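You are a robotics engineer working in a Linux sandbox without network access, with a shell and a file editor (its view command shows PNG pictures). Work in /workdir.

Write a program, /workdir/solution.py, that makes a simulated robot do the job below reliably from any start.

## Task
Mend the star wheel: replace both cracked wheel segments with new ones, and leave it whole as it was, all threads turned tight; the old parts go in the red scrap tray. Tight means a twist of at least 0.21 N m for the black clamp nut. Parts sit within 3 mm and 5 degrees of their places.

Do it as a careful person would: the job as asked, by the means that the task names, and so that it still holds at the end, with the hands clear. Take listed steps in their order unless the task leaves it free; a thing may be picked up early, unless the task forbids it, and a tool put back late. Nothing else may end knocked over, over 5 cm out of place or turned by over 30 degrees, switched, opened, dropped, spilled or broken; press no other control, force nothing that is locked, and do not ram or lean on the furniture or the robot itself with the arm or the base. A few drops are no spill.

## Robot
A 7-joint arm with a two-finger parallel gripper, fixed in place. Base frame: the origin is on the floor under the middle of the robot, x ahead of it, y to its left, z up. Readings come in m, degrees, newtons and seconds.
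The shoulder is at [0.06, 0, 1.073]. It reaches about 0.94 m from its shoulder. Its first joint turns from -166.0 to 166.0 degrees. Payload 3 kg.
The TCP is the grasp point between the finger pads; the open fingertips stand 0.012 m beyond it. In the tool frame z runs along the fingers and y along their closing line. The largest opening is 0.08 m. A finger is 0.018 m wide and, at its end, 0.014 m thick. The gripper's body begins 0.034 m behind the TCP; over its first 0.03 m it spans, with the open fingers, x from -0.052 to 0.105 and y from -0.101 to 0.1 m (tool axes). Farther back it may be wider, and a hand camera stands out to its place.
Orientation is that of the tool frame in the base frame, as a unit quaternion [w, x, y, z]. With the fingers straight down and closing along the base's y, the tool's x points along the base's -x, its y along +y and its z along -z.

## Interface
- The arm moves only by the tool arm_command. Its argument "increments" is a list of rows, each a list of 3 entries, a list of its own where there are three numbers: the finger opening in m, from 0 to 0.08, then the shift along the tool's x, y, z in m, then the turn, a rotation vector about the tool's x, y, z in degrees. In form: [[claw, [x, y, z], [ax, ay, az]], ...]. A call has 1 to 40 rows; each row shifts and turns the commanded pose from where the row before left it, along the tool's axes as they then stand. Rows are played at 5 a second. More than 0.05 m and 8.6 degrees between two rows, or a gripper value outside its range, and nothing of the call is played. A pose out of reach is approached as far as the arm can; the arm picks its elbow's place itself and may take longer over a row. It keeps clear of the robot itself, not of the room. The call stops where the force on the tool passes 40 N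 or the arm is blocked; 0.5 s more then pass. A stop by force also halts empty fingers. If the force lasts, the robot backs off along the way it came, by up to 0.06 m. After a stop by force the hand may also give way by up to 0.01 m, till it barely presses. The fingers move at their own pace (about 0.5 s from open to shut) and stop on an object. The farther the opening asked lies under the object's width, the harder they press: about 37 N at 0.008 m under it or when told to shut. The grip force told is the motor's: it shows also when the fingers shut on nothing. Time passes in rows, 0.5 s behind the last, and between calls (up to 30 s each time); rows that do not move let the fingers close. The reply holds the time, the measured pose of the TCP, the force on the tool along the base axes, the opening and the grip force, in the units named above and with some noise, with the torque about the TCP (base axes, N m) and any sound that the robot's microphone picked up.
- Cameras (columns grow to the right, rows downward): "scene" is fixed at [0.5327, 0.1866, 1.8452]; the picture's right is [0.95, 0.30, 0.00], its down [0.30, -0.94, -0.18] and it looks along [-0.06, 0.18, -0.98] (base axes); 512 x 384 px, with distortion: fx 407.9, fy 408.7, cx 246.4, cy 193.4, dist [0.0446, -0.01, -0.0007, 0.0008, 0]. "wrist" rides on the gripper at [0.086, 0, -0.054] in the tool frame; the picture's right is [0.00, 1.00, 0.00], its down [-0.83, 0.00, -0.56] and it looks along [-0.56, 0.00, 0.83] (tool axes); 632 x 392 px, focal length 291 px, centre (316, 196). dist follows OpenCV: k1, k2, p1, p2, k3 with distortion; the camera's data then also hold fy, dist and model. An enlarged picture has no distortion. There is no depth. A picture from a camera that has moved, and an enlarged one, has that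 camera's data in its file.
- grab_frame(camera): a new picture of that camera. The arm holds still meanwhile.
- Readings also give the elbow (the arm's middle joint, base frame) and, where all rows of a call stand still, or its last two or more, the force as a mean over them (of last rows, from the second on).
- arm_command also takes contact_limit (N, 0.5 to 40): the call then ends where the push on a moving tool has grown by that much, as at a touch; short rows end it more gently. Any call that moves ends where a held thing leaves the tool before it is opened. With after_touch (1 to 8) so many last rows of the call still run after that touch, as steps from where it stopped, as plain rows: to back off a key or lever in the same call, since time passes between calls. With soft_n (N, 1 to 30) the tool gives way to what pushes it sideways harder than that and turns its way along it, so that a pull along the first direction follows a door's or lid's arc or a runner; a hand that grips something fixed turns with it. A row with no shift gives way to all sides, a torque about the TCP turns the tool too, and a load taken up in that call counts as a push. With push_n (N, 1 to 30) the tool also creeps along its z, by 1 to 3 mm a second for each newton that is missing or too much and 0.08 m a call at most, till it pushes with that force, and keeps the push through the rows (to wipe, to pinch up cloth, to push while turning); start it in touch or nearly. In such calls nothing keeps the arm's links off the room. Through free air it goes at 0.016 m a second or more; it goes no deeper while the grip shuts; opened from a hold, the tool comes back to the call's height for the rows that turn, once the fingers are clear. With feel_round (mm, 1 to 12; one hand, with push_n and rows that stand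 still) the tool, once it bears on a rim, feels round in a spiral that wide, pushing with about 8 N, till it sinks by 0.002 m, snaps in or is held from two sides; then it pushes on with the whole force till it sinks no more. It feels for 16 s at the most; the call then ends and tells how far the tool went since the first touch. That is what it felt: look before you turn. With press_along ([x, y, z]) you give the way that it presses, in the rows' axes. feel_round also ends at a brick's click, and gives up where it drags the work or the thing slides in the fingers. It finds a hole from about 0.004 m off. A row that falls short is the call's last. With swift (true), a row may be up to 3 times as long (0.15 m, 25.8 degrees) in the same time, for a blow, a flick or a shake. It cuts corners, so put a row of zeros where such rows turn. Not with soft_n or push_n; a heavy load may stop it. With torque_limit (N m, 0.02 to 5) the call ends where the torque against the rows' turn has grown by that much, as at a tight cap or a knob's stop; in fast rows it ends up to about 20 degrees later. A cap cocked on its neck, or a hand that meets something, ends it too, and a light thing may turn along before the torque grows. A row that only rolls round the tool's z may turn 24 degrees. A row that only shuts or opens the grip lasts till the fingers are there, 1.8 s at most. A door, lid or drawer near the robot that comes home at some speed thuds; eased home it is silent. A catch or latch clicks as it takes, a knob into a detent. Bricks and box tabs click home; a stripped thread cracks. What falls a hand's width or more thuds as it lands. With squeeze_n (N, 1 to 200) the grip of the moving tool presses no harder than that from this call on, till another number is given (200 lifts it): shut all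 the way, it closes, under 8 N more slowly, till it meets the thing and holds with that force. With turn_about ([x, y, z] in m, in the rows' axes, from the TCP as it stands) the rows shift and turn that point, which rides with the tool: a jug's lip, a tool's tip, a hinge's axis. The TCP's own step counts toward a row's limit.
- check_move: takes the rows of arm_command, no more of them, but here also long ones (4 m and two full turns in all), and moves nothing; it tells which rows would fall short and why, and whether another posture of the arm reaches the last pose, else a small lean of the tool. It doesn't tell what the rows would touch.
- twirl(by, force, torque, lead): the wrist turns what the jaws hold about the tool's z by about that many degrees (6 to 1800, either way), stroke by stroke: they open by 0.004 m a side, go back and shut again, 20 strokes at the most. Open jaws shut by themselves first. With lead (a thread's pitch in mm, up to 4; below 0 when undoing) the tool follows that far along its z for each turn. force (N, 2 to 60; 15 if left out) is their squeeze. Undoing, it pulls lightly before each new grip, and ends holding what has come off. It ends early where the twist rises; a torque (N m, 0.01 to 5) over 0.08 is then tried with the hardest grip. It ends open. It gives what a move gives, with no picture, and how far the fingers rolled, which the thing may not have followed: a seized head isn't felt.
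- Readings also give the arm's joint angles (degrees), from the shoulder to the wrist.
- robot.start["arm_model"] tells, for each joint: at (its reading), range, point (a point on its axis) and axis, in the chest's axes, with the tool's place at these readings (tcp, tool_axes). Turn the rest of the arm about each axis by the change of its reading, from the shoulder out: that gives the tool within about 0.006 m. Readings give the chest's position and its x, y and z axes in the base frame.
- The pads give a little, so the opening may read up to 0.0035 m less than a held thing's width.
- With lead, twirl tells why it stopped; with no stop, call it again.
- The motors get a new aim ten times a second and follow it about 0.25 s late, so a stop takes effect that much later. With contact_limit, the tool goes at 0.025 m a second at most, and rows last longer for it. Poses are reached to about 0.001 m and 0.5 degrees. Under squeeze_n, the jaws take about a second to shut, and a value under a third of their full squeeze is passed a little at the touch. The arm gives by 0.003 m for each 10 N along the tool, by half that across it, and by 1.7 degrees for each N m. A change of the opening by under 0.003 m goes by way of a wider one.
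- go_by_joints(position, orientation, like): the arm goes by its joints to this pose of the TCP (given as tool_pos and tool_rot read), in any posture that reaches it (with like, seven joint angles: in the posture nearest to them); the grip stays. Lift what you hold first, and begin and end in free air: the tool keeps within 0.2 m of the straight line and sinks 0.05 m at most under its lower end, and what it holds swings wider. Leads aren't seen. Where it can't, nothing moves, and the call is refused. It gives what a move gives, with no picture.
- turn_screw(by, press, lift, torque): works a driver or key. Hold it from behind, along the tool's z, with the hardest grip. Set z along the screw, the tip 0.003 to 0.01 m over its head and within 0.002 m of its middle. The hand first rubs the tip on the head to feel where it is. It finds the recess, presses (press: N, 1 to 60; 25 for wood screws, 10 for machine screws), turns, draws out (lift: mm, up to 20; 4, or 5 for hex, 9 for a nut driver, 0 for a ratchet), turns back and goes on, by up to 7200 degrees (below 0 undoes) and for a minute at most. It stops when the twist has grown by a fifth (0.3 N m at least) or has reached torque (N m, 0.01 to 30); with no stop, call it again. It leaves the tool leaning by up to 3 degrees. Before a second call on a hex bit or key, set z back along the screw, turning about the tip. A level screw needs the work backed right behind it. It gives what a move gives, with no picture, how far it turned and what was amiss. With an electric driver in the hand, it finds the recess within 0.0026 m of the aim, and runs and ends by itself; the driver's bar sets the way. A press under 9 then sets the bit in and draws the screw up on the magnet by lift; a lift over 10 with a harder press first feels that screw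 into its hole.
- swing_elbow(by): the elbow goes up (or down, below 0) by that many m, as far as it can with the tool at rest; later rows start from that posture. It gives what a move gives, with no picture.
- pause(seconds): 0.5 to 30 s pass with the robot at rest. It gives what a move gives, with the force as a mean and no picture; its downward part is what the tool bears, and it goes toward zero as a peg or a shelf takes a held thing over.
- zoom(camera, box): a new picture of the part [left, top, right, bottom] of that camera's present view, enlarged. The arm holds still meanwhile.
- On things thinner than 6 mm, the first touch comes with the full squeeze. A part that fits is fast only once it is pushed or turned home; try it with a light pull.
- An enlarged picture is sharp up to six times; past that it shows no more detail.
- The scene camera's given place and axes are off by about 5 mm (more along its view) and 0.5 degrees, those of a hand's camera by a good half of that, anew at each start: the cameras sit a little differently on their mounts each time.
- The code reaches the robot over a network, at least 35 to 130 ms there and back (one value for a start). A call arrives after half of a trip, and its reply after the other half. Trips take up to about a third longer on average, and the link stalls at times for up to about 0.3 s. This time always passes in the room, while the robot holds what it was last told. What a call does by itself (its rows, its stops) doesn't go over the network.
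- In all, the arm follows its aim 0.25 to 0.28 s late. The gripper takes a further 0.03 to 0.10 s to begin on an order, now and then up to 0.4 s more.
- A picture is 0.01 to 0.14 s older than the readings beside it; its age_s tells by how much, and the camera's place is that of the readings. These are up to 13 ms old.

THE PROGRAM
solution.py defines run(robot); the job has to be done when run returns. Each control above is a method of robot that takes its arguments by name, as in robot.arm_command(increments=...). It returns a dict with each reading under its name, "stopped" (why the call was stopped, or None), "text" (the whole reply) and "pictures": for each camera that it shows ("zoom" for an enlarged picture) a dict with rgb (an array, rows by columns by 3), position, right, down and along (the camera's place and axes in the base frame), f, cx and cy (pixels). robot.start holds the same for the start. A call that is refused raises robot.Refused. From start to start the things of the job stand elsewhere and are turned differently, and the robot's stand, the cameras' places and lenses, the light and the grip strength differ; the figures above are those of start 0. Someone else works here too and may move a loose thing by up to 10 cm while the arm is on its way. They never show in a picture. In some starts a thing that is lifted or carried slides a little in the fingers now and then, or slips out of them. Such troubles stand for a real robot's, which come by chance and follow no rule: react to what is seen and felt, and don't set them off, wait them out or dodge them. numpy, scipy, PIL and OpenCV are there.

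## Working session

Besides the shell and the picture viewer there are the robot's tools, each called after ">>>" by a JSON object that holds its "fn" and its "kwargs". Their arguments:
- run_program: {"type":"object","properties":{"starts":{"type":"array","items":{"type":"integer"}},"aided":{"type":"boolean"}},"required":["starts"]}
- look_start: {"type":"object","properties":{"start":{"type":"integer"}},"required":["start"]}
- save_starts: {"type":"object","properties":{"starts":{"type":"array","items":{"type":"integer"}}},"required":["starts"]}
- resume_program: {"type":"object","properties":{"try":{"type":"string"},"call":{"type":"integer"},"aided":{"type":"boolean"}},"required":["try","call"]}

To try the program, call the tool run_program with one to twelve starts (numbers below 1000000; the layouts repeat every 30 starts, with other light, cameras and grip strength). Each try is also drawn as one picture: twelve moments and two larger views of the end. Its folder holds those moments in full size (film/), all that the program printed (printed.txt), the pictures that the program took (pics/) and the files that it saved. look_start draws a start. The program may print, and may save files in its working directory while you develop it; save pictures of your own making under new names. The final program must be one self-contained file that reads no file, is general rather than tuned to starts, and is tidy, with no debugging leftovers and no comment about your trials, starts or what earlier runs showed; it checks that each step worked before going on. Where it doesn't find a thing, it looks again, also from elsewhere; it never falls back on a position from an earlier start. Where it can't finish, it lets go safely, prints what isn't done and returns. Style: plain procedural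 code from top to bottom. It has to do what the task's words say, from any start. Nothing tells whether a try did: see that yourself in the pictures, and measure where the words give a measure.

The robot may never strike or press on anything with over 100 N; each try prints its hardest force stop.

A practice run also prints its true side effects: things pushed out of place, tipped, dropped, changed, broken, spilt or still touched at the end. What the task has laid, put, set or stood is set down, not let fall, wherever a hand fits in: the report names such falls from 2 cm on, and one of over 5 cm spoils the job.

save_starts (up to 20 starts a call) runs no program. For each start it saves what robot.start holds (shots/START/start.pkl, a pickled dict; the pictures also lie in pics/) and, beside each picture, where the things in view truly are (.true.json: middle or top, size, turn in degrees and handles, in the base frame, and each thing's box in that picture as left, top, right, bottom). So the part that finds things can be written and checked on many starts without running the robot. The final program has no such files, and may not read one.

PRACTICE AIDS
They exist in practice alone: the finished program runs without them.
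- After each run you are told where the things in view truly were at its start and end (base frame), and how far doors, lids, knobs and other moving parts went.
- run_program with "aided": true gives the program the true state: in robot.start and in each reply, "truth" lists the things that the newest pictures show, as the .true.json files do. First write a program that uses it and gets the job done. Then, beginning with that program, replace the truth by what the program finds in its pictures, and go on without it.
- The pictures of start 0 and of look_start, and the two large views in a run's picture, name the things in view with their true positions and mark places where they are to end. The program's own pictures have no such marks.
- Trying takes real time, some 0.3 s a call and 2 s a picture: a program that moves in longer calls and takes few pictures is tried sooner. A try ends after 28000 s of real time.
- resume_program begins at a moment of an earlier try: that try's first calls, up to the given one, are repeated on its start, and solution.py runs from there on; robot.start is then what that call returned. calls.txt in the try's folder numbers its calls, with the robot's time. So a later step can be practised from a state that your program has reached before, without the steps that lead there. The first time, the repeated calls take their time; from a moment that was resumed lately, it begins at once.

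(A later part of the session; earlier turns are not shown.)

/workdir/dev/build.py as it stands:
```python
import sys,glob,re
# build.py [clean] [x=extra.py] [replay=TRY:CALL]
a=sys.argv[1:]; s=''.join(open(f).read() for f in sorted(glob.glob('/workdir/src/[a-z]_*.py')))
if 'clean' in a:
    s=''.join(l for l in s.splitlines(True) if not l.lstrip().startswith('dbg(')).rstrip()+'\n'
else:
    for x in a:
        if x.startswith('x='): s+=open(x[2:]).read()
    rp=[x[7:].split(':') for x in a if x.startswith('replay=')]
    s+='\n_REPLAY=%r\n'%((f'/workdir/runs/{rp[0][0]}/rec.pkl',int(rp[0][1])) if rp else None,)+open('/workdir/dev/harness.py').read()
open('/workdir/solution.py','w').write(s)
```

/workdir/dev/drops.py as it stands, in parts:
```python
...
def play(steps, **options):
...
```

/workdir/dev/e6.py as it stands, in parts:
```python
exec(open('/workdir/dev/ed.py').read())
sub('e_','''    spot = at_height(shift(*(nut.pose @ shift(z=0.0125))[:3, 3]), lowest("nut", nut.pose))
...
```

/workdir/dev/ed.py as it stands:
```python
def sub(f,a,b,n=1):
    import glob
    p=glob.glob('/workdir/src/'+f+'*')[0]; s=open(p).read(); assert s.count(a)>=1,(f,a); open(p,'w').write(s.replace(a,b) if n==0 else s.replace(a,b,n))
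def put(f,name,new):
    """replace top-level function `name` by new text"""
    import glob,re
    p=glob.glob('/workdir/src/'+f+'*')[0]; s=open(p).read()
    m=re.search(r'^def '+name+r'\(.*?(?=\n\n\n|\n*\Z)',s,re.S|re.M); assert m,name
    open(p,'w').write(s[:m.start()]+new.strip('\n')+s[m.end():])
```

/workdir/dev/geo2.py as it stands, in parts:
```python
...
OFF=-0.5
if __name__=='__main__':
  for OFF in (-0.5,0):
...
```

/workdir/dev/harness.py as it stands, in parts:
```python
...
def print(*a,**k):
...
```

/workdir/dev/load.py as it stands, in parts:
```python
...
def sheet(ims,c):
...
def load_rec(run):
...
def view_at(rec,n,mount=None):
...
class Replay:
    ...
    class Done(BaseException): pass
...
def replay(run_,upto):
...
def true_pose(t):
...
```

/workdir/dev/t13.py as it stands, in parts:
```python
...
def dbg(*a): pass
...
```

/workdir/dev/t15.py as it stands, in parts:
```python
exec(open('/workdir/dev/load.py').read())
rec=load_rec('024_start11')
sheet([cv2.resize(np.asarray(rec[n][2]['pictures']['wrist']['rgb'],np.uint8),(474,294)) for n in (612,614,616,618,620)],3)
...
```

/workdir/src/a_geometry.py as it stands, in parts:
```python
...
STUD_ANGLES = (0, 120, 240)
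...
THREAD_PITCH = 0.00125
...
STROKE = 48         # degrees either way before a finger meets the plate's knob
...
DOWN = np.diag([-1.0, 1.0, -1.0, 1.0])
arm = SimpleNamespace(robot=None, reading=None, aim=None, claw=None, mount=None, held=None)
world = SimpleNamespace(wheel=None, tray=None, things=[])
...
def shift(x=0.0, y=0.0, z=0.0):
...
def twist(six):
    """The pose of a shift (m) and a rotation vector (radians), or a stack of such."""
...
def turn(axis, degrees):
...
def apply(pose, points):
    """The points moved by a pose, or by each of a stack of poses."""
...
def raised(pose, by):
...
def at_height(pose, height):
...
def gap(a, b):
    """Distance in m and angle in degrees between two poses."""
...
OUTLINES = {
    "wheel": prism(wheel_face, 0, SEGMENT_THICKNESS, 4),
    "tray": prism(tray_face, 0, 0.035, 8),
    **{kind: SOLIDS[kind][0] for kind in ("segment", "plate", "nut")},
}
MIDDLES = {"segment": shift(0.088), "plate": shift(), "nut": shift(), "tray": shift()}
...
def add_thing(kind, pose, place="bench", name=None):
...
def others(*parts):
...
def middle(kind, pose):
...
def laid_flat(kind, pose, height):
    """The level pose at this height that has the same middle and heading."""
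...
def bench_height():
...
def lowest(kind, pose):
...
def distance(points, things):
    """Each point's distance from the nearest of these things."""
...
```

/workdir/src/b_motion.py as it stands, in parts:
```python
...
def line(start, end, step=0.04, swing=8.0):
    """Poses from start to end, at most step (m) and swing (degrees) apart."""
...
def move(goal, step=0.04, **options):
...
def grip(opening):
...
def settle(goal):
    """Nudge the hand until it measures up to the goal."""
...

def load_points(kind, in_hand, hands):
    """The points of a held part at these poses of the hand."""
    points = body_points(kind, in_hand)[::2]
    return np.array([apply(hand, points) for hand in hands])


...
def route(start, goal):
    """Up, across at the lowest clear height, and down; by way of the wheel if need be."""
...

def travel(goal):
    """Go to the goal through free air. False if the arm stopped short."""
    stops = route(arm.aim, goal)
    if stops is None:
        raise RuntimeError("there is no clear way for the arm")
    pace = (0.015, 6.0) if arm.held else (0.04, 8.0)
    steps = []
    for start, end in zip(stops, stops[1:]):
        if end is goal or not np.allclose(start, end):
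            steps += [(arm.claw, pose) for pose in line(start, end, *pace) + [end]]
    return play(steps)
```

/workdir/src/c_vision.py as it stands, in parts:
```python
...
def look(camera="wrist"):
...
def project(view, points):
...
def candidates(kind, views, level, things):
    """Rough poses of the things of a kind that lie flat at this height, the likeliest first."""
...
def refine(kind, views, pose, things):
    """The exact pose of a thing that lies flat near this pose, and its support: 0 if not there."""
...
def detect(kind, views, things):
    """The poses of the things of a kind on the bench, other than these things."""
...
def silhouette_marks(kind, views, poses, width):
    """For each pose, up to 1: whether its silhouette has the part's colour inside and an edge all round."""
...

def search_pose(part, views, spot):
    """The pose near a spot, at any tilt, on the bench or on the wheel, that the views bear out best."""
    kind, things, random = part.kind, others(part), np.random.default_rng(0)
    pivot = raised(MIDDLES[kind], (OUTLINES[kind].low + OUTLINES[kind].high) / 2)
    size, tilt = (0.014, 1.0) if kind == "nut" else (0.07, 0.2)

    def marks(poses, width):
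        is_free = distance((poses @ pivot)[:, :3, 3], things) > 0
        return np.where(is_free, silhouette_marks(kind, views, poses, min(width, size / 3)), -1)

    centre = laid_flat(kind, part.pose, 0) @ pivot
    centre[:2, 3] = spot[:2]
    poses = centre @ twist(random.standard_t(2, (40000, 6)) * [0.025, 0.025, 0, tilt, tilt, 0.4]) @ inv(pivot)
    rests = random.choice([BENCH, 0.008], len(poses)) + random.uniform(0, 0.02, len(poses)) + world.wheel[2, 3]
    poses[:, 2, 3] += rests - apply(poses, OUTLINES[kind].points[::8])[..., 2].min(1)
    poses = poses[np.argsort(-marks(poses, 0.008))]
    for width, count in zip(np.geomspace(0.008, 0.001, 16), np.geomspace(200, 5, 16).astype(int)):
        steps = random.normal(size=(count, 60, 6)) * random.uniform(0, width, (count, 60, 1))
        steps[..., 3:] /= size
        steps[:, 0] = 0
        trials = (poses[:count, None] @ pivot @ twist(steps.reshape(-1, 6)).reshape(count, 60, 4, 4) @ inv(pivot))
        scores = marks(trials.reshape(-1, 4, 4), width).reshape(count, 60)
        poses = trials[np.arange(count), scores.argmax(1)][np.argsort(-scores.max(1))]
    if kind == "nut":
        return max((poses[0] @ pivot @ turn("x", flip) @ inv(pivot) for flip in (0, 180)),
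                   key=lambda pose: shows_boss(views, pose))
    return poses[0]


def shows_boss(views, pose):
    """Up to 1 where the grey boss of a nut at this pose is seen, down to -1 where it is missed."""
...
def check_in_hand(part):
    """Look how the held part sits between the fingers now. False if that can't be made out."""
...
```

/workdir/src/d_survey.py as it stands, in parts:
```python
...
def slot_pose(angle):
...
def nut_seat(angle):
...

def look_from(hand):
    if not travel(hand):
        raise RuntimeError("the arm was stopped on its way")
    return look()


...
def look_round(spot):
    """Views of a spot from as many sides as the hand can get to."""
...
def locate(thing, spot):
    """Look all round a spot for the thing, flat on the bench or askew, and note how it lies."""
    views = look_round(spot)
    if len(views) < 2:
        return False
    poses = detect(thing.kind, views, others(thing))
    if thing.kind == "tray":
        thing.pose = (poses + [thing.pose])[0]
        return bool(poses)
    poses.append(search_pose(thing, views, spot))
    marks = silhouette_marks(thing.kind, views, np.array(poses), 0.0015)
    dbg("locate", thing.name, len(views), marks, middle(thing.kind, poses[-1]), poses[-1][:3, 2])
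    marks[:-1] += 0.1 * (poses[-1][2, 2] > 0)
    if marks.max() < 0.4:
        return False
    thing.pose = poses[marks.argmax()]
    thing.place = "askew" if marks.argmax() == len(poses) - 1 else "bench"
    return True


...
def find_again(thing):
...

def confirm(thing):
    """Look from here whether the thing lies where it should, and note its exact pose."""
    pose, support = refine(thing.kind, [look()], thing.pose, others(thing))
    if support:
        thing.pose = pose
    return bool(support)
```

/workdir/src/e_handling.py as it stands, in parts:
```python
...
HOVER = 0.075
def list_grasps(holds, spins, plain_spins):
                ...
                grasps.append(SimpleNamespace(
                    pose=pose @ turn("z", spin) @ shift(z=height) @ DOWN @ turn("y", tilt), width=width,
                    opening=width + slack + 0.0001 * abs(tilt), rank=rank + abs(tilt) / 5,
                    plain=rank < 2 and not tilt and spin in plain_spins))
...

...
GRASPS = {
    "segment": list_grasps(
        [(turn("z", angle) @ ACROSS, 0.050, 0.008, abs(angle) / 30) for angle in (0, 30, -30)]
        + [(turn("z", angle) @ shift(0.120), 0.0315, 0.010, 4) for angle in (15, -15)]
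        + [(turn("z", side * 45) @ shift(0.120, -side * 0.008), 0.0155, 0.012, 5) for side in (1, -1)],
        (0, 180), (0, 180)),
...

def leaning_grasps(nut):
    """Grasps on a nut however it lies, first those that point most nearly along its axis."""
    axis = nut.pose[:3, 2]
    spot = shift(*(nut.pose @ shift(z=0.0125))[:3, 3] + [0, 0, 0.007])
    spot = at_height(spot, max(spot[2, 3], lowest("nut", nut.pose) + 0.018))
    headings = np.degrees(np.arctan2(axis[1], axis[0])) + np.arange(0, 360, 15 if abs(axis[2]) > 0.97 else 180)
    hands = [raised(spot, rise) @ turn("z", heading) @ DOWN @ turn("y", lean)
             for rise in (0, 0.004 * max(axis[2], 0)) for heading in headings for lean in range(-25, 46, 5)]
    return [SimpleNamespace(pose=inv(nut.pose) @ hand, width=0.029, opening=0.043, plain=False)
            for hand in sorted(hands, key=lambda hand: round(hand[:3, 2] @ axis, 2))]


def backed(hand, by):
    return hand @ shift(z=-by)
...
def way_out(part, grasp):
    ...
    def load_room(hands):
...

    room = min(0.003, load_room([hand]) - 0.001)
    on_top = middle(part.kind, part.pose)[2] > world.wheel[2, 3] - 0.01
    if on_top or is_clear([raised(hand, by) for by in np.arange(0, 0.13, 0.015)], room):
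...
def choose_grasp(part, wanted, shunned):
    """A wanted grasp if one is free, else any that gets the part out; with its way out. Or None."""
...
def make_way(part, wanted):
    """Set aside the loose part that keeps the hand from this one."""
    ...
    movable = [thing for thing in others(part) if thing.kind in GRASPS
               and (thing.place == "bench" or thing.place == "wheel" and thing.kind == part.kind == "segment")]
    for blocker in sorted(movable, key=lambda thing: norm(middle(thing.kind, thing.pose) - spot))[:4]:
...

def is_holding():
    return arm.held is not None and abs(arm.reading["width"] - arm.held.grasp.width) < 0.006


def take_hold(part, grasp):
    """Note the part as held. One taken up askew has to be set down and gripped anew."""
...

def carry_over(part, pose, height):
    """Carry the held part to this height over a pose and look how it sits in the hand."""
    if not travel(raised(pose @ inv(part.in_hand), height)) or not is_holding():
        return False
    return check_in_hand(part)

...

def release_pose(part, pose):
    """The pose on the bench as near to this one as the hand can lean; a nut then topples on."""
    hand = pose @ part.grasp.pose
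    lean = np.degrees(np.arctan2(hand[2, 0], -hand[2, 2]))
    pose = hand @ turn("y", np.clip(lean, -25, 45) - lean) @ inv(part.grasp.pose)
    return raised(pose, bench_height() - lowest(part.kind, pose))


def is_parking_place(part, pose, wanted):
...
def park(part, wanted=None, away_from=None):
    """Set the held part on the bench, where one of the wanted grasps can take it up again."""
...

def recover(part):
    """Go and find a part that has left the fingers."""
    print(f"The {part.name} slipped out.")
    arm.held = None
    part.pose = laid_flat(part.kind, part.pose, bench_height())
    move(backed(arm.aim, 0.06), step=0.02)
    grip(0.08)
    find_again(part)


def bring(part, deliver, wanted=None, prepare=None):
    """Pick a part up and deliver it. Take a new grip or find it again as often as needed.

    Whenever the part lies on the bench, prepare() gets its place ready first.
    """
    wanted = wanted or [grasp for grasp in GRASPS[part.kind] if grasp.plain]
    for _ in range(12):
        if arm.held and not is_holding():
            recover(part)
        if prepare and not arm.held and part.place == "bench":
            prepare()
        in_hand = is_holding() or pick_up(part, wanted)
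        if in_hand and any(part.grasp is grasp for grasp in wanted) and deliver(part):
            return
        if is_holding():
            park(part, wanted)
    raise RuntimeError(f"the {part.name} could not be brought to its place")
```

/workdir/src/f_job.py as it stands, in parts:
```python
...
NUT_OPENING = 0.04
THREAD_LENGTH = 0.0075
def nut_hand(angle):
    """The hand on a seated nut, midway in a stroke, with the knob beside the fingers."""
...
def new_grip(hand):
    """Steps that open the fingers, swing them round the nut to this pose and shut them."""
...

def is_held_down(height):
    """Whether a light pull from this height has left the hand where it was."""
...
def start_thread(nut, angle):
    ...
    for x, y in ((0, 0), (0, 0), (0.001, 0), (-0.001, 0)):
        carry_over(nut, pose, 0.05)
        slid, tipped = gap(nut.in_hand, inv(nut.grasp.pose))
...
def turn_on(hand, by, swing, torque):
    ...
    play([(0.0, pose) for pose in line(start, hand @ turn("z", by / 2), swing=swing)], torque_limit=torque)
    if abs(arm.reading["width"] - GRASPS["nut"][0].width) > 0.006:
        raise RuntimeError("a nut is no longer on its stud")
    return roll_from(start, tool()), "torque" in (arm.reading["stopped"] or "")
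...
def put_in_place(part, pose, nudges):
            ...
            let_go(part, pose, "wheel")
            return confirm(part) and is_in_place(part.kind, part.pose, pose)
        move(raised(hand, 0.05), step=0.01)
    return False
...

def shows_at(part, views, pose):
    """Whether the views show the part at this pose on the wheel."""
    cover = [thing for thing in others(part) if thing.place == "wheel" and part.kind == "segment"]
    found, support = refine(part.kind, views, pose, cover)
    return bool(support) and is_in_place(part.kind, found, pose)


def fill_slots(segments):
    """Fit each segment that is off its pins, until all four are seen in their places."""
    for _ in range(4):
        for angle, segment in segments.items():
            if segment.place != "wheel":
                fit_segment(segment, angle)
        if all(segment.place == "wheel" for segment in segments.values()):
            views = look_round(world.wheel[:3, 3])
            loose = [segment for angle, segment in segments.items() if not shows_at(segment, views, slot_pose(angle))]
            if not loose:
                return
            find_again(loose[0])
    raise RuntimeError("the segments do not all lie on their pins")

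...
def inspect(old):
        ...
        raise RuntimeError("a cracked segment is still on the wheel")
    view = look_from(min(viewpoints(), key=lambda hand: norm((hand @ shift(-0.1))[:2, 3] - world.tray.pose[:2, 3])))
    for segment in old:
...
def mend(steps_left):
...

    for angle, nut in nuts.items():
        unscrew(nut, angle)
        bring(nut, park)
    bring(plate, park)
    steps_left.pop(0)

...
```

```bash
cd /workdir && cp -r src dev/src_bak_024 && cat > dev/e1.py <<'E'
exec(open('/workdir/dev/ed.py').read())
put('b_','travel','''
def travel(goal):
    """Go to the goal through free air, from higher up if the arm is stopped. False if the load is lost."""
    for _ in range(2):
        stops = route(arm.aim, goal)
        if stops is None:
            raise RuntimeError("there is no clear way for the arm")
        pace = (0.015, 6.0) if arm.held else (0.04, 8.0)
        steps = []
        for start, end in zip(stops, stops[1:]):
            if end is goal or not np.allclose(start, end):
                steps += [(arm.claw, pose) for pose in line(start, end, *pace) + [end]]
        arrived = play(steps)
        if arm.held and not is_holding():
            return False
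        if arrived:
            return True
        move(raised(arm.aim, 0.06), step=0.01, contact_limit=10)
    raise RuntimeError("the arm was stopped on its way")
''')
put('d_','look_from','''
def look_from(hand):
    travel(hand)
    return look()
''')
sub('b_','''def load_points(''','''def is_holding():
    return arm.held is not None and abs(arm.reading["width"] - arm.held.grasp.width) < arm.held.grasp.leeway


def load_points(''')
sub('e_','''def is_holding():
    return arm.held is not None and abs(arm.reading["width"] - arm.held.grasp.width) < 0.006


''','')
sub('e_','''width=width,
                    opening=''','''width=width,
                    leeway=0.006, opening=''')
put('e_','leaning_grasps','''
def leaning_grasps(nut):
    """Grasps on a nut however it lies, first those that close across its axis and point along it."""
    axis = nut.pose[:3, 2]
    spot = shift(*(nut.pose @ shift(z=0.0125))[:3, 3] + [0, 0, 0.007])
    spot = at_height(spot, max(spot[2, 3], lowest("nut", nut.pose) + 0.018))
    headings = np.degrees(np.arctan2(axis[1], axis[0])) + np.arange(0, 360, 15)
    hands = [raised(spot, rise) @ turn("z", heading) @ DOWN @ turn("y", lean)
             for rise in (0, 0.004 * max(axis[2], 0)) for heading in headings for lean in range(-25, 46, 5)]
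    hands.sort(key=lambda hand: (round(2.5 * abs(hand[:3, 1] @ axis)), round(hand[:3, 2] @ axis, 2)))
    return [SimpleNamespace(pose=inv(nut.pose) @ hand, width=0.027, leeway=0.01, opening=0.043, plain=False)
            for hand in hands]
''')
put('e_','release_pose','''
def release_pose(part, pose):
    """The pose on the bench as near to this one as the hand can lean; a nut then topples on."""
    hand = pose @ part.grasp.pose
    heading, lean = np.degrees(np.arctan2([-hand[0, 1], hand[2, 0]], [hand[1, 1], -hand[2, 2]]))
    pose = shift(*hand[:3, 3]) @ turn("z", heading) @ DOWN @ turn("y", np.clip(lean, -25, 45)) @ inv(part.grasp.pose)
    return raised(pose, bench_height() - lowest(part.kind, pose))
''')
put('e_','pick_up','''
def lift(hand, aside):
    """Lift the part that was gripped at this pose, by way of a sideways shift. False if it catches."""
    if move(raised(hand, 0.004), step=0.002, contact_limit=15) and norm(aside[:3, 3]):
        move(aside @ arm.aim, step=0.005, contact_limit=8)
    if is_holding() and not move(raised(arm.aim, 0.035), step=0.005, contact_limit=15) and is_holding():
        move(at_height(arm.aim, hand[2, 3]), step=0.005)
        return False
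    return True


def pick_up(part, wanted):
    """Take the part in hand, by a wanted grasp where there is room for one."""
    shunned = []
    for _ in range(12):
        if stud_under(part) is not None:
            return unscrew(part, stud_under(part))
        choice = choose_grasp(part, wanted, shunned)
        if choice is None:
            if not shunned:
                make_way(part, wanted)
            shunned = []
            continue
        grasp, aside = choice
        dbg("grasp", part.name, part.place, grasp.pose[:3, 3], grasp.pose[:3, 2], aside[:2, 3], part.pose[:3, 3])
        grip(grasp.opening)
        planned = part.pose
        travel(backed(planned @ grasp.pose, HOVER))
        if part.place != "askew" and not confirm(part):
            find_again(part)
            continue
        if gap(planned @ grasp.pose, part.pose @ grasp.pose)[0] > 0.004:
            continue
        hand = part.pose @ grasp.pose
        move(backed(hand, 0.03))
        settle(backed(hand, 0.03))
        if move(hand, step=0.005, contact_limit=5):
            grip(0.0)
            take_hold(part, grasp)
            if is_holding() and lift(hand, aside):
                return
            arm.held = None
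            grip(grasp.opening)
        elif part.place != "wheel":
            shunned.append(grasp)
        move(backed(arm.aim, HOVER), step=0.02)
        if part.place == "askew":
            find_again(part)
    raise RuntimeError(f"the {part.name} could not be gripped")
''')
put('e_','carry_over','''
def carry_over(part, pose, height):
    """Carry the held part to this height over a pose. True if it is then seen how it sits in the hand."""
    return travel(raised(pose @ inv(part.in_hand), height)) and check_in_hand(part)
''')
put('e_','recover','''
def recover(part):
    """Go and find a part that has left the fingers, and any segment that it has knocked off."""
    print(f"The {part.name} slipped out.")
    arm.held = None
    part.pose, part.place = laid_flat(part.kind, part.pose, bench_height()), "askew"
    move(backed(arm.aim, 0.06), step=0.02)
    grip(0.08)
    found = locate(part, middle(part.kind, part.pose))
    if not found:
        world.things = others(part)
    for segment in [] if part.kind == "nut" else loose_segments():
        if locate(segment, middle("segment", segment.pose)) and not found:
            bring(segment, park)
    if not found:
        world.things.append(part)
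        find_again(part)
''')
put('e_','bring','''
def bring(part, deliver, wanted=None, prepare=None):
    """Pick a part up and deliver it. Take a new grip or find it again as often as needed.

    Whenever the part lies on the bench, prepare() gets its place ready first.
    """
    wanted = wanted or [grasp for grasp in GRASPS[part.kind] if grasp.plain]
    for _ in range(12):
        if prepare and not arm.held and part.place == "bench":
            prepare()
        if not arm.held:
            pick_up(part, wanted)
        if is_holding() and any(part.grasp is grasp for grasp in wanted) and deliver(part):
            return
        if is_holding():
            park(part, wanted)
        if arm.held and not is_holding():
            recover(part)
    raise RuntimeError(f"the {part.name} could not be brought to its place")
''')
sub('e_','''    room = min(0.003, load_room([hand]) - 0.001)
''','''    over = [thing for thing in things
            if thing.place == "askew" and middle(thing.kind, thing.pose)[2] > middle(part.kind, part.pose)[2]]
    if distance(load_points(part.kind, inv(grasp.pose), [raised(hand, by) for by in (0.004, 0.01)]), over).min() < -0.002:
        return None
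    room = min(0.003, load_room([hand]) - 0.001)
''')
sub('e_','''(thing.place == "bench" or thing.place''','''(thing.place in ("bench", "askew") or thing.place''')

sub('d_','''    if marks.max() < 0.4:
''','''    marks[-1] *= marks[-1] > 0.58
    if marks.max() < 0.4:
''')
sub('d_','''def confirm(''','''def shows_at(part, views, pose):
    """Whether the views show the part at this pose on the wheel."""
    cover = [thing for thing in others(part) if thing.place in ("wheel", "askew") and part.kind == "segment"]
    found, support = refine(part.kind, views, pose, cover)
    return bool(support) and is_in_place(part.kind, found, pose)


def is_in_place(kind, found, pose):
    off, turned = gap(found @ MIDDLES[kind], pose @ MIDDLES[kind])
    return off < 0.0028 and (turned < 2 or kind != "segment")


def loose_segments():
    """The segments that should lie on their pins but don't show there."""
    views = look_round(world.wheel[:3, 3])
    return [thing for thing in world.things
            if thing.kind == "segment" and thing.place == "wheel" and not shows_at(thing, views, thing.pose)]


def confirm(''')
import re
p='/workdir/src/f_job.py'; s=open(p).read()
for n in ('shows_at','is_in_place'):
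    s=re.sub(r'^def '+n+r'\(.*?\n\n\n','',s,flags=re.S|re.M)
open(p,'w').write(s)
sub('f_','''            views = look_round(world.wheel[:3, 3])
            loose = [segment for angle, segment in segments.items() if not shows_at(segment, views, slot_pose(angle))]
''','''            loose = loose_segments()
''')
sub('f_','''            return confirm(part) and is_in_place(part.kind, part.pose, pose)
''','''            if shows_at(part, [look()], pose):
                return True
            find_again(part)
            return False
''')
put('f_','unscrew','''
def stud_under(part):
    """The angle of the stud that this part is on, if it is a nut; else None."""
    for angle in STUD_ANGLES:
        x, y, z = apply(inv(nut_seat(angle)) @ part.pose, np.array([0, 0, 0.01]))
        if part.kind == "nut" and np.hypot(x, y) < 0.005 and 0 < z < 0.022:
            return angle
    return None


def unscrew(nut, angle):
    """Undo a nut stroke by stroke until a light pull lifts it off its stud."""
    rise = np.clip(nut.pose[2, 3] - nut_seat(angle)[2, 3], 0, THREAD_LENGTH)
    start = raised(nut_hand(angle), rise) @ turn("z", STROKE)
    grip(NUT_OPENING)
    if not (travel(raised(start, 0.06)) and move(raised(start, 0.025)) and settle(raised(start, 0.025))
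            and move(start, step=0.005, contact_limit=6)):
        raise RuntimeError("the fingers did not get round a nut")
    for _ in range(50):
        start = raised(nut_hand(angle), rise) @ turn("z", STROKE)
        rise = min(rise + THREAD_PITCH * 2 * STROKE / 360, THREAD_LENGTH + 0.0005)
        end = raised(nut_hand(angle), rise) @ turn("z", -STROKE)
        play(new_grip(start))
        if not play([(0.0, pose) for pose in line(start, raised(end, 0.004), swing=24)]):
            break
        if not is_held_down(end[2, 3]):
            take_hold(nut, GRASPS["nut"][0])
            if move(raised(arm.aim, 0.045), step=0.005, contact_limit=8) or not is_holding():
                return
            arm.held = None
    raise RuntimeError("a nut did not come off")
''')
sub('f_','''    for angle, nut in nuts.items():
        unscrew(nut, angle)
        bring(nut, park)
    bring(plate, park)
''','''    for part in [*nuts.values(), plate]:
        bring(part, park)
''')
sub('c_','''    centre = laid_flat(kind, part.pose, 0) @ pivot
    centre[:2, 3] = spot[:2]
    poses = centre @ twist(''','''    last = laid_flat(kind, part.pose, 0)
    guesses = [shift(*spot[:2] - middle(kind, last)[:2]) @ last] * 3 + candidates(kind, views, bench_height(), things)[:2]
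    centres = random.choice([at_height(guess, 0) @ pivot for guess in guesses], 40000)
    poses = centres @ twist(''')
sub('c_','''        return max((poses[0] @ pivot @ turn("x", flip) @ inv(pivot) for flip in (0, 180)),
                   key=lambda pose: shows_boss(views, pose))
    return poses[0]
''','''        centre = max((poses[0] @ pivot @ turn("x", flip) for flip in (0, 180)),
                     key=lambda centre: shows_boss(views, centre @ inv(pivot)))
        return (shift(*centre[:3, 3]) if centre[2, 2] > 0.87 else centre) @ inv(pivot)
    return poses[0]
''')
E
python3 dev/e1.py && python3 dev/t13.py && grep -n "def stand_down" -A14 src/f_job.py | head -5
```

```text
018_start7 [0.509 0.415 0.824] 16.558356497776746 [0.73] 9.026582956314087
[{'name': 'round clamp plate', 'centre': [0.506, 0.421, 0.85], 'size': [0.155, 0.155, 0.056], 'yaw': -35.0, 'tilt': 16, 'foot_top_z': [0.796, 0.903]}, {'name': 'cracked wheel segment', 'centre': [0.508, 0.419, 0.813], 'size': [0.183, 0.086, 0.016], 'yaw': 44.0, 'tilt': 16, 'foot_top_z': [0.791, 0.835]}]
270:def stand_down():
271-    """Set down whatever is in the hand, open it and lift it clear."""
272-    try:
273-        if is_holding():
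274-            move(raised(arm.aim, 0.04), step=0.01, contact_limit=10)
```

```bash
cd /workdir && cat > dev/e2.py <<'E'
exec(open('/workdir/dev/ed.py').read())
sub('f_','''            if shows_at(part, [look()], pose):
                return True
            find_again(part)
            return False
''','''            return confirm(part) and is_in_place(part.kind, part.pose, pose)
''')
E
python3 dev/e2.py; cat > dev/t16.py <<'E'
exec(open('/workdir/dev/load.py').read())
def dbg(*a): pass
def unscrew(*a): raise Replay.Done()
def test(r,kind,calls,spot,off,yaw=0,extra=None):
    rec=replay(r,41)
    world.things=[t for t in world.things if not off(t)]
    if extra: extra()
    part=add_thing(kind,laid_flat(kind,shift(*spot)@turn('z',yaw)@inv(MIDDLES[kind]),0.74),'askew')
    views=[view_at(rec,n) for n in calls]
    t=time.time(); p=search_pose(part,views,np.array(spot)); 
    print(r,middle(kind,p),np.degrees(np.arccos(min(1,p[2,2]))),silhouette_marks(kind,views,np.array([p]),0.0015),time.time()-t)
    part.pose=p; return part
p=test('024_start11','segment',[612,614,616,618,620],[0.505,0.088,0.8],lambda t:t.kind in('nut','plate') or t.kind=='segment' and (t.place=='bench' or middle('segment',t.pose)[1]>0.05),90)
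t=time.time(); c=choose_grasp(p,[],[]); print(c and (c[0].rank,c[1][:2,3]),time.time()-t)
rec=load_rec('024_start21'); print([(t['name'],t['centre']) for t in rec[211][2]['truth'] if 'centre' in t])
N=[t for t in rec[211][2]['truth'] if 'nut' in t['name'] and t['centre'][2]<0.76 and not t['tilt']]
p=test('024_start21','nut',[203,205,207,209,211],[0.576,0.13,0.8],lambda t:t.kind in('nut',),0,lambda:[add_thing('nut',true_pose(t)) for t in N])
t=time.time(); c=choose_grasp(p,[],[]); print(c and (p.pose@c[0].pose,c[1][:2,3]),time.time()-t); print(world.wheel,world.tray.pose)
p=test('024_start9','nut',[196,198,200,202,204],[0.458,0.359,0.8],lambda t:t.kind in('nut',)); print(stud_under(p))
p=test('024_start11','nut',[195,197,199,201,203],[0.5,-0.048,0.8],lambda t:False); print(stud_under(p))
E
python3 dev/t16.py
```

```text
024_start11 [0.53  0.182 0.747] 0.057217856947326416 [0.757] 9.677114486694336
(0.0, array([0., 0.])) 0.02363443374633789
[('blue wheel segment', [0.594, 0.382, 0.81]), ('blue wheel segment', [0.376, 0.531, 0.748]), ('blue wheel segment', [0.218, 0.457, 0.748]), ('blue wheel segment', [0.594, 0.262, 0.81]), ('round clamp plate', [0.534, 0.322, 0.846]), ('black clamp nut', [0.554, 0.066, 0.75]), ('black clamp nut', [0.607, 0.013, 0.75]), ('black clamp nut', [0.558, 0.103, 0.753]), ('cracked wheel segment', [0.474, 0.382, 0.81]), ('cracked wheel segment', [0.474, 0.262, 0.81]), ('red scrap tray', [0.746, 0.11, 0.757]), ('leaflet', [0.774, 0.524, 0.873])]
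024_start21 [0.55  0.105 0.748] 51.38372438801525 [0.89] 11.843592405319214
(array([[-0.699, -0.712, -0.061,  0.56 ],
       [-0.709,  0.702, -0.062,  0.102],
       [ 0.087,  0.   , -0.996,  0.765],
       [ 0.   ,  0.   ,  0.   ,  1.   ]]), array([-0.009,  0.005])) 5.074272155761719
[[ 0.708 -0.706  0.     0.534]
 [ 0.706  0.708  0.     0.322]
 [ 0.     0.     1.     0.802]
 [ 0.     0.     0.     1.   ]] [[-0.708  0.706  0.     0.748]
 [-0.706 -0.708  0.     0.108]
 [ 0.     0.     1.     0.74 ]
 [ 0.     0.     0.     1.   ]]
024_start9 [0.456 0.368 0.832] 0.0 [0.987] 11.445201873779297
120
024_start11 [ 0.495 -0.034  0.847] 0.0 [0.875] 11.666187524795532
None
```

```bash
cd /workdir && python3 dev/build.py x=dev/drops.py && python3 -m pyflakes solution.py 2>/dev/null | head
```

```text
(no output)
```

>>> {"fn": "run_program", "kwargs": {"starts": [9,19,25,26], "aided": true}}

```text
start 9: the program ran to its end; ended at 945 s after 446 calls; force stops 0; side effects: none; picture: runs/025_start9/film.png
truly, at the start (base frame, m): blue wheel segment middle [0.558, 0.417, 0.81], turned -45.0 degrees; blue wheel segment middle [0.285, 0.556, 0.748], turned -116.0 degrees; blue wheel segment middle [0.586, 0.469, 0.748], turned -59.0 degrees; blue wheel segment middle [0.558, 0.297, 0.81], turned -135.0 degrees; round clamp plate middle [0.499, 0.357, 0.846], turned -45.0 degrees; black clamp nut middle [0.53, 0.388, 0.836], turned -45.0 degrees; black clamp nut middle [0.456, 0.368, 0.836], turned -45.0 degrees; black clamp nut middle [0.51, 0.315, 0.836], turned -45.0 degrees; cracked wheel segment middle [0.439, 0.417, 0.81], turned 45.0 degrees; cracked wheel segment middle [0.439, 0.297, 0.81], turned 135.0 degrees; red scrap tray top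 [0.711, 0.145, 0.744], turned -45.0 degrees
truly, at the end (base frame, m): blue wheel segment middle [0.558, 0.417, 0.81], turned -45.0 degrees; blue wheel segment middle [0.26, 0.578, 0.748], turned -137.0 degrees; blue wheel segment middle [0.586, 0.469, 0.748], turned -59.0 degrees; blue wheel segment middle [0.558, 0.297, 0.81], turned -135.0 degrees; round clamp plate middle [0.074, 0.696, 0.768], turned 45.0 degrees; black clamp nut middle [0.752, -0.047, 0.75], turned -35.0 degrees; black clamp nut middle [0.52, 0.102, 0.75], turned -28.0 degrees; black clamp nut middle [0.571, 0.049, 0.75], turned -102.0 degrees; cracked wheel segment middle [0.425, 0.437, 0.784], turned 48.0 degrees; cracked wheel segment middle [0.439, 0.297, 0.81], turned 135.0 degrees; red scrap tray top [0.711, 0.145, 0.744], turned -45.0 degrees; leaflet middle [0.708, 0.632, 0.873], turned -40.0 degrees
DROP nut [0.672 0.112 0.854]
The nut slipped out.
Looking for the nut.
DROP nut [0.465 0.33  0.89 ]
The nut slipped out.
Looking for the nut.
DROP nut [0.52  0.103 0.791]
The nut slipped out.
DROP plate [0.376 0.461 0.892]
The plate slipped out.
The new segment is in the way of the cracked segment.
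Looking for the new segment.
Stopped because the new segment was not found again. Not done: put the cracked segments in the tray; fit the new segments and the plate; put the nuts back and tighten them; check the result.

start 19: the program ran to its end; ended at 554 s after 258 calls; force stops 1, the hardest at 40 N; side effects: none; picture: runs/025_start19/film.png
truly, at the start (base frame, m): blue wheel segment middle [0.417, 0.488, 0.81], turned -45.0 degrees; blue wheel segment middle [0.158, 0.698, 0.748], turned 114.0 degrees; blue wheel segment middle [-0.009, 0.623, 0.748], turned 119.0 degrees; blue wheel segment middle [0.417, 0.368, 0.81], turned -135.0 degrees; round clamp plate middle [0.357, 0.428, 0.846], turned -45.0 degrees; black clamp nut middle [0.388, 0.459, 0.836], turned -45.0 degrees; black clamp nut middle [0.315, 0.439, 0.836], turned -45.0 degrees; black clamp nut middle [0.368, 0.385, 0.836], turned -45.0 degrees; cracked wheel segment middle [0.297, 0.488, 0.81], turned 45.0 degrees; cracked wheel segment middle [0.297, 0.368, 0.81], turned 135.0 degrees; red scrap tray top [0.569, 0.216, 0.744], turned -45.0 degrees; leaflet middle [0.574, 0.596, 0.873], turned -51.0 degrees
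truly, at the end (base frame, m): blue wheel segment middle [0.417, 0.488, 0.81], turned -45.0 degrees; blue wheel segment middle [0.158, 0.698, 0.748], turned 114.0 degrees; blue wheel segment middle [-0.009, 0.623, 0.748], turned 119.0 degrees; blue wheel segment middle [0.417, 0.368, 0.81], turned -135.0 degrees; round clamp plate middle [0.357, 0.428, 0.846], turned -45.0 degrees; black clamp nut middle [0.426, 0.413, 0.836], turned 2.0 degrees; black clamp nut middle [0.738, 0.15, 0.75], turned -160.0 degrees; black clamp nut middle [0.686, 0.099, 0.75], turned -97.0 degrees; cracked wheel segment middle [0.297, 0.488, 0.81], turned 45.0 degrees; cracked wheel segment middle [0.297, 0.368, 0.81], turned 135.0 degrees; red scrap tray top [0.569, 0.216, 0.744], turned -45.0 degrees; leaflet middle [0.574, 0.596, 0.873], turned -51.0 degrees; red scrap tray middle [0.569, 0.216, 0.757], turned -45.0 degrees
DROP nut [0.435 0.403 0.89 ]
The nut slipped out.
Looking for the nut.
Stopped because a nut did not come off. Not done: take off the nuts and the plate; put the cracked segments in the tray; fit the new segments and the plate; put the nuts back and tighten them; check the result.

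start 25: the program ran to its end; ended at 528 s after 251 calls; force stops 1, the hardest at 40 N; side effects: none; picture: runs/025_start25/film.png
truly, at the start (base frame, m): blue wheel segment middle [0.558, 0.488, 0.81], turned -45.0 degrees; blue wheel segment middle [0.28, 0.698, 0.748], turned -61.0 degrees; blue wheel segment middle [0.265, 0.477, 0.748], turned -61.0 degrees; blue wheel segment middle [0.558, 0.368, 0.81], turned -135.0 degrees; round clamp plate middle [0.498, 0.428, 0.846], turned -45.0 degrees; black clamp nut middle [0.53, 0.459, 0.836], turned -45.0 degrees; black clamp nut middle [0.456, 0.439, 0.836], turned -45.0 degrees; black clamp nut middle [0.51, 0.385, 0.836], turned -45.0 degrees; cracked wheel segment middle [0.439, 0.488, 0.81], turned 45.0 degrees; cracked wheel segment middle [0.439, 0.368, 0.81], turned 135.0 degrees; red scrap tray top [0.711, 0.216, 0.744], turned -45.0 degrees
truly, at the end (base frame, m): blue wheel segment middle [0.558, 0.488, 0.81], turned -45.0 degrees; blue wheel segment middle [0.28, 0.698, 0.748], turned -61.0 degrees; blue wheel segment middle [0.265, 0.477, 0.748], turned -61.0 degrees; blue wheel segment middle [0.558, 0.368, 0.81], turned -135.0 degrees; round clamp plate middle [0.498, 0.428, 0.846], turned -45.0 degrees; black clamp nut middle [0.543, 0.256, 0.75], turned 17.0 degrees; black clamp nut middle [0.52, 0.172, 0.75], turned -74.0 degrees; cracked wheel segment middle [0.439, 0.488, 0.81], turned 45.0 degrees; cracked wheel segment middle [0.439, 0.368, 0.81], turned 135.0 degrees; red scrap tray top [0.711, 0.216, 0.744], turned -45.0 degrees; red scrap tray middle [0.711, 0.216, 0.757], turned -45.0 degrees; leaflet middle [0.639, 0.677, 0.873], turned -39.0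 degrees
DROP nut [0.525 0.316 0.887]
The nut slipped out.
Looking for the nut.
Stopped because a nut did not come off. Not done: take off the nuts and the plate; put the cracked segments in the tray; fit the new segments and the plate; put the nuts back and tighten them; check the result.

start 26: the program ran to its end; ended at 701 s after 331 calls; force stops 1, the hardest at 40 N; side effects: sw nut0 on the floor; picture: runs/025_start26/film.png
truly, at the start (base frame, m): blue wheel segment middle [0.629, 0.488, 0.81], turned -45.0 degrees; blue wheel segment middle [0.445, 0.67, 0.748], turned 60.0 degrees; blue wheel segment middle [0.278, 0.565, 0.748], turned 157.0 degrees; blue wheel segment middle [0.629, 0.368, 0.81], turned -135.0 degrees; round clamp plate middle [0.569, 0.428, 0.846], turned -45.0 degrees; black clamp nut middle [0.6, 0.459, 0.836], turned -45.0 degrees; black clamp nut middle [0.527, 0.439, 0.836], turned -45.0 degrees; black clamp nut middle [0.581, 0.385, 0.836], turned -45.0 degrees; cracked wheel segment middle [0.509, 0.488, 0.81], turned 45.0 degrees; cracked wheel segment middle [0.509, 0.368, 0.81], turned 135.0 degrees; red scrap tray top [0.781, 0.216, 0.744], turned -45.0 degrees
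truly, at the end (base frame, m): blue wheel segment middle [0.629, 0.488, 0.81], turned -45.0 degrees; blue wheel segment middle [0.445, 0.67, 0.748], turned 60.0 degrees; blue wheel segment middle [0.278, 0.565, 0.748], turned 157.0 degrees; blue wheel segment middle [0.629, 0.368, 0.81], turned -135.0 degrees; round clamp plate middle [0.569, 0.428, 0.846], turned -45.0 degrees; black clamp nut middle [0.643, 0.12, 0.75], turned -117.0 degrees; black clamp nut middle [0.591, 0.173, 0.75], turned -58.0 degrees; cracked wheel segment middle [0.509, 0.488, 0.81], turned 45.0 degrees; cracked wheel segment middle [0.509, 0.368, 0.81], turned 135.0 degrees; red scrap tray top [0.781, 0.216, 0.744], turned -45.0 degrees; red scrap tray middle [0.781, 0.216, 0.757], turned -45.0 degrees; leaflet middle [0.772, 0.694, 0.873], turned -37.0 degrees
DROP nut [0.597 0.373 0.892]
The nut slipped out.
Looking for the nut.
DROP nut [0.598 0.246 0.856]
The nut slipped out.
Looking for the nut.
DROP nut [0.642 0.12  0.82 ]
The nut slipped out.
Stopped because a nut did not come off. Not done: take off the nuts and the plate; put the cracked segments in the tray; fit the new segments and the plate; put the nuts back and tighten them; check the result.
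```

```bash
cd /workdir; python3 dev/loc.py 025_start9 025_start19 025_start25 025_start26 | cut -c1-170; python3 dev/lg.py 025_start19 240 258 230
```

```text
== 025_start9
82 ## DROP nut [0.672 0.112 0.854]
95 nut 5 views [0.92] tilt 0 | true ([0.664, 0.124, 0.754], 0, 'err', [-0.0, 0.0, 1.0])
119 nut 5 views [1.   0.99] tilt 0 | true ([0.753, -0.046, 0.75], 0, 'err', [0.0, 0.0, -0.0])
193 ## DROP nut [0.465 0.33  0.89 ]
206 nut 5 views [0.93] tilt 0 | true ([0.464, 0.339, 0.836], 0, 'err', [0.0, -1.0, -0.0])
230 nut 5 views [1.   0.99] tilt 0 | true ([0.519, 0.102, 0.75], 0, 'err', [1.0, 0.0, -1.0])
243 ## DROP nut [0.52  0.103 0.791]
256 nut 5 views [0.98 0.96] tilt 0 | true ([0.52, 0.102, 0.75], 0, 'err', [-0.0, -0.0, -1.0])
351 ## DROP plate [0.376 0.461 0.892]
364 plate 5 views [0.91 0.96] tilt 2 | true ([0.344, 0.49, 0.768], 0, 'err', [-1.0, 1.0, -1.0])
384 segment 5 views [0.39 0.55] tilt 78 | true ([0.425, 0.437, 0.784], 78, 'err', [-1.0, 0.0, -5.0])
399 ## The new segment is in the way of the cracked segment.
412 segment 5 views [0.51] tilt 20 | true ([0.26, 0.578, 0.748], 0, 'err', [2.0, -1.0, 8.0])
444 segment 5 views [0.54] tilt 79 | true ([0.425, 0.437, 0.784], 78, 'err', [-1.0, 0.0, -5.0])
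444 ## Stopped because the new segment was not found again. Not done: put the cracked segments in the tray; fit th
== 025_start19
80 ## DROP nut [0.435 0.403 0.89 ]
93 nut 5 views [0.99] tilt 33 | true ([0.368, 0.385, 0.836], 0, 'err', [-1.0, 0.0, 0.0])
163 nut 5 views [0.91 0.92] tilt 0 | true ([0.686, 0.098, 0.75], 0, 'err', [-1.0, -0.0, 2.0])
256 ## Stopped because a nut did not come off. Not done: take off the nuts and the plate; put the cracked segments
== 025_start25
79 ## DROP nut [0.525 0.316 0.887]
92 nut 5 views [0.5  0.08 0.97] tilt 0 | true ([0.51, 0.385, 0.836], 0, 'err', [-0.0, 0.0, 0.0])
160 nut 5 views [1. 1.] tilt 0 | true ([0.521, 0.174, 0.75], 0, 'err', [-0.0, -0.0, 1.0])
249 ## Stopped because a nut did not come off. Not done: take off the nuts and the plate; put the cracked segments
== 025_start26
80 ## DROP nut [0.597 0.373 0.892]
93 nut 5 views [0.98] tilt 0 | true ([0.581, 0.385, 0.836], 0, 'err', [-0.0, 0.0, 0.0])
162 nut 5 views [1. 1.] tilt 0 | true ([0.589, 0.173, 0.75], 0, 'err', [-0.0, -0.0, -1.0])
237 ## DROP nut [0.598 0.246 0.856]
250 nut 5 views [1. 1.] tilt 0 | true ([0.594, 0.255, 0.75], 0, 'err', [1.0, -0.0, -1.0])
275 nut 5 views [1. 1.] tilt 0 | true ([0.641, 0.121, 0.75], 0, 'err', [0.0, -1.0, -1.0])
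289 ## DROP nut [0.642 0.12  0.82 ]
302 nut 5 views [1. 1.] tilt 0 | true ([0.64, 0.121, 0.75], 0, 'err', [0.0, 0.0, -1.0])
329 ## Stopped because a nut did not come off. Not done: take off the nuts and the plate; put the cracked segments
240 set_down/let_go/move 4  t 526.8 [0.7378,0.1498,0.7845] F [-0.7,0.8,-0.4] T -0.04 w 0.0431 0 
241 set_down/let_go/move 2  t 527.8 [0.7376,0.1504,0.8344] F [-0.5,-0.1,-1.1] T -0.02 w 0.0431 0 
242 park/confirm/look grab_frame  
# refine nut 0.98 49 [-0.0018 -0.0004 -0.0008]
243 pick_up/unscrew/grip 1  t 528.7 [0.7378,0.1506,0.8348] F [0.2,0.1,-0.4] T 0.04 w 0.0402 0 
244 pick_up/unscrew/travel 15  t 532.3 [0.3696,0.3856,0.9076] F [-0.1,-0.1,0.5] T -0.02 w 0.0402 0 
245 pick_up/unscrew/move 1  t 533.2 [0.3691,0.3862,0.8731] F [-0.3,0.4,-0.3] T -0.03 w 0.0402 0 
246 unscrew/settle/move 1  t 534.0 [0.3694,0.3847,0.8696] F [0.6,-0.2,-0.2] T -0.04 w 0.0402 0 
247 unscrew/settle/move 1  t 534.8 [0.3681,0.3853,0.8681] F [0.0,-1.2,-0.6] T -0.02 w 0.0402 0 
248 unscrew/settle/move 1  t 535.5 [0.3679,0.3855,0.8696] F [-0.1,0.3,-0.1] T 0.02 w 0.0402 0 
249 unscrew/settle/move 1  t 536.3 [0.3692,0.3847,0.8694] F [0.0,-0.1,1.6] T 0.01 w 0.0402 0 
250 unscrew/settle/move 1  t 537.1 [0.369,0.3856,0.8688] F [0.0,-0.6,-0.2] T -0.01 w 0.0402 0 
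251 unscrew/settle/move 1  t 537.8 [0.3684,0.3856,0.8687] F [-0.3,0.3,-0.1] T 0.0 w 0.0402 0 
252 pick_up/unscrew/move 5 {cl: 6} t 539.4 [0.3678,0.3855,0.8442] F [-0.2,0.1,1.0] T -0.01 w 0.0402 0 
253 bring/pick_up/unscrew 5  t 542.2 [0.3685,0.3853,0.8443] F [1.7,-2.0,-0.5] T 0.0 w 0.0069 23 
254 bring/pick_up/unscrew 4  t 544.0 [0.3687,0.3852,0.8448] F [4.0,1.7,-4.1] T -0.02 w 0.0068 36 
255 bring/pick_up/unscrew 8  t 547.6 [0.3679,0.3848,0.8449] F [1.0,-0.1,-0.6] T -0.02 w 0.0069 31 
256 bring/pick_up/unscrew 4  t 548.9 [0.3684,0.3851,0.845] F [0.6,0.4,0.5] T 0.1 w 0.0069 32 ['stops so far: 1,the hardest at 40 N','stopped in row 4: the force on the tool passed its limit at 40 N (the readings are from after the
## Stopped because a nut did not come off. Not done: take off the nuts and the plate; put the cracked segments in the tray; fit the new segments and the plate; put the nuts back and tighten them; check the result.
257 stand_down/grip 1  t 549.9 [0.3684,0.3851,0.845] F [0.2,0.4,0.2] T -0.02 w 0.017 0 ['stops so far: 1,the hardest at 40 N']
258 stand_down/move 8 {cl: 10} t 553.6 [0.3681,0.3839,0.9252] F [-0.2,-0.2,-0.5] T 0.03 w 0.017 0 ['stops so far: 1,the hardest at 40 N']
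```

```bash
cd /workdir && cat > dev/e3.py <<'E'
exec(open('/workdir/dev/ed.py').read())
sub('c_','''def search_pose(''','''def is_vacant(part, poses):
    """For each pose, whether the part could be there: not within a thing, nor in the place of its like."""
    body, things = OUTLINES[part.kind], others(part)
    core = (body.outline - 0.004 * body.normals)[::len(body.outline) // 12]
    core = apply(poses, np.c_[core, np.full(len(core), (body.low + body.high) / 2)])
    shared = distance(core, [thing for thing in things if thing.kind == part.kind]) < 0
    return (shared.mean(1) < 0.2) & (distance(core.mean(1), things) > 0)


def search_pose(''')
sub('c_','''        is_free = distance((poses @ pivot)[:, :3, 3], things) > 0
        return np.where(is_free, silhouette''','''        return np.where(is_vacant(part, poses), silhouette''')
sub('d_','''    marks = silhouette_marks(thing.kind, views, np.array(poses), 0.0015)
''','''    marks = silhouette_marks(thing.kind, views, np.array(poses), 0.0015) * is_vacant(thing, np.array(poses))
''')
sub('d_','marks[-1] > 0.58','marks[-1] > 0.5')
sub('f_','''        play(new_grip(start))
        if not play([(0.0, pose) for pose in line(start, raised(end''','''        play(new_grip(start))
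        if not is_on_nut():
            grip(NUT_OPENING)
            move(raised(arm.aim, 0.06), step=0.02)
            return find_again(nut)
        if not play([(0.0, pose) for pose in line(start, raised(end''')
sub('f_','''    if abs(arm.reading["width"] - GRASPS["nut"][0].width) > 0.006:
''','''    if not is_on_nut():
''')
sub('f_','''def is_held_down(''','''def is_on_nut():
    return abs(arm.reading["width"] - GRASPS["nut"][0].width) < GRASPS["nut"][0].leeway


def is_held_down(''')
E
python3 dev/e3.py; cat > dev/t16.py <<'E'
exec(open('/workdir/dev/load.py').read())
def dbg(*a): pass
def unscrew(*a): raise Replay.Done()
def test(r,kind,calls,spot,off,yaw=0,extra=None):
    rec=replay(r,41)
    world.things=[t for t in world.things if not off(t)]
    if extra: extra()
    part=add_thing(kind,laid_flat(kind,shift(*spot)@turn('z',yaw)@inv(MIDDLES[kind]),0.74),'askew')
    views=[view_at(rec,n) for n in calls]
    t=time.time(); p=search_pose(part,views,np.array(spot)); 
    print(r,middle(kind,p),np.degrees(np.arccos(min(1,p[2,2]))),silhouette_marks(kind,views,np.array([p]),0.0015),time.time()-t)
    print('  flat',[(middle(kind,q),is_vacant(part,np.array([q]))) for q in detect(kind,views,others(part))])
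    print('  ',[(t['name'],t['centre'],t['tilt']) for k in calls[-1:] for t in rec[k][2]['truth'] if kind in t['name']])
    part.pose=p; return part
first=lambda t:t.kind=='nut' and norm(t.pose[:3,3]-nut_seat(0)[:3,3])<0.01
if __name__=='__main__':
  test('025_start19','nut',[85,87,89,91,93],[0.435,0.403,0.8],first)
  test('025_start25','nut',[84,86,88,90,92],[0.525,0.316,0.8],first)
  test('025_start26','nut',[85,87,89,91,93],[0.597,0.373,0.8],first)
  test('025_start9','segment',[376,378,380,382,384],[0.437,0.419,0.8],lambda t:t.kind in('nut','plate') or t.kind=='segment' and norm(middle('segment',t.pose)[:2]-[0.437,0.419])<0.02,135)
E
python3 dev/t16.py
```

```text
025_start19 [0.426 0.413 0.827] 0.0 [0.94] 10.33902382850647
  flat []
   [('black clamp nut', [0.426, 0.413, 0.836], 0), ('black clamp nut', [0.315, 0.439, 0.836], 0), ('black clamp nut', [0.368, 0.385, 0.836], 0)]
025_start25 [0.542 0.248 0.74 ] 37.841877150994506 [0.893] 10.93225622177124
  flat [(array([0.543, 0.255, 0.74 ]), array([ True])), (array([0.997, 0.01 , 0.74 ]), array([ True]))]
   [('black clamp nut', [0.543, 0.256, 0.75], 180), ('black clamp nut', [0.51, 0.385, 0.836], 0)]
025_start26 [0.617 0.385 0.841] 93.2788680014923 [0.706] 10.318005084991455
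  flat []
   [('black clamp nut', [0.626, 0.384, 0.841], 93), ('black clamp nut', [0.527, 0.439, 0.836], 0), ('black clamp nut', [0.581, 0.385, 0.836], 0)]
025_start9 [0.43  0.432 0.777] 78.50493101580396 [0.547] 8.862765789031982
  flat [(array([0.262, 0.576, 0.739]), array([False]))]
   [('blue wheel segment', [0.558, 0.417, 0.81], 0), ('blue wheel segment', [0.26, 0.578, 0.748], 0), ('blue wheel segment', [0.586, 0.469, 0.748], 0), ('blue wheel segment', [0.558, 0.297, 0.81], 0), ('cracked wheel segment', [0.425, 0.437, 0.784], 78), ('cracked wheel segment', [0.439, 0.297, 0.81], 0)]
```

```bash
cd /workdir && cat > dev/t15.py <<'E'
exec(open('/workdir/dev/load.py').read())
def dbg(*a): pass
def unscrew(*a): raise Replay.Done()
rec=replay('025_start25',41)
ims=[]
for n in (84,86,88,90,92):
    v=view_at(rec,n); im=v.rgb.astype(np.uint8).copy()
    for p in ([0.997,0.01,0.75],[0.543,0.256,0.75]):
        q=project(v,np.array([p]))[0]
        if abs(q).max()<2000: cv2.circle(im,tuple(q.astype(int).tolist()),26,(255,255,0),1)
    ims.append(cv2.resize(im,(474,294)))
sheet(ims,3)
E
python3 dev/t15.py
```

```text
(no output)
```

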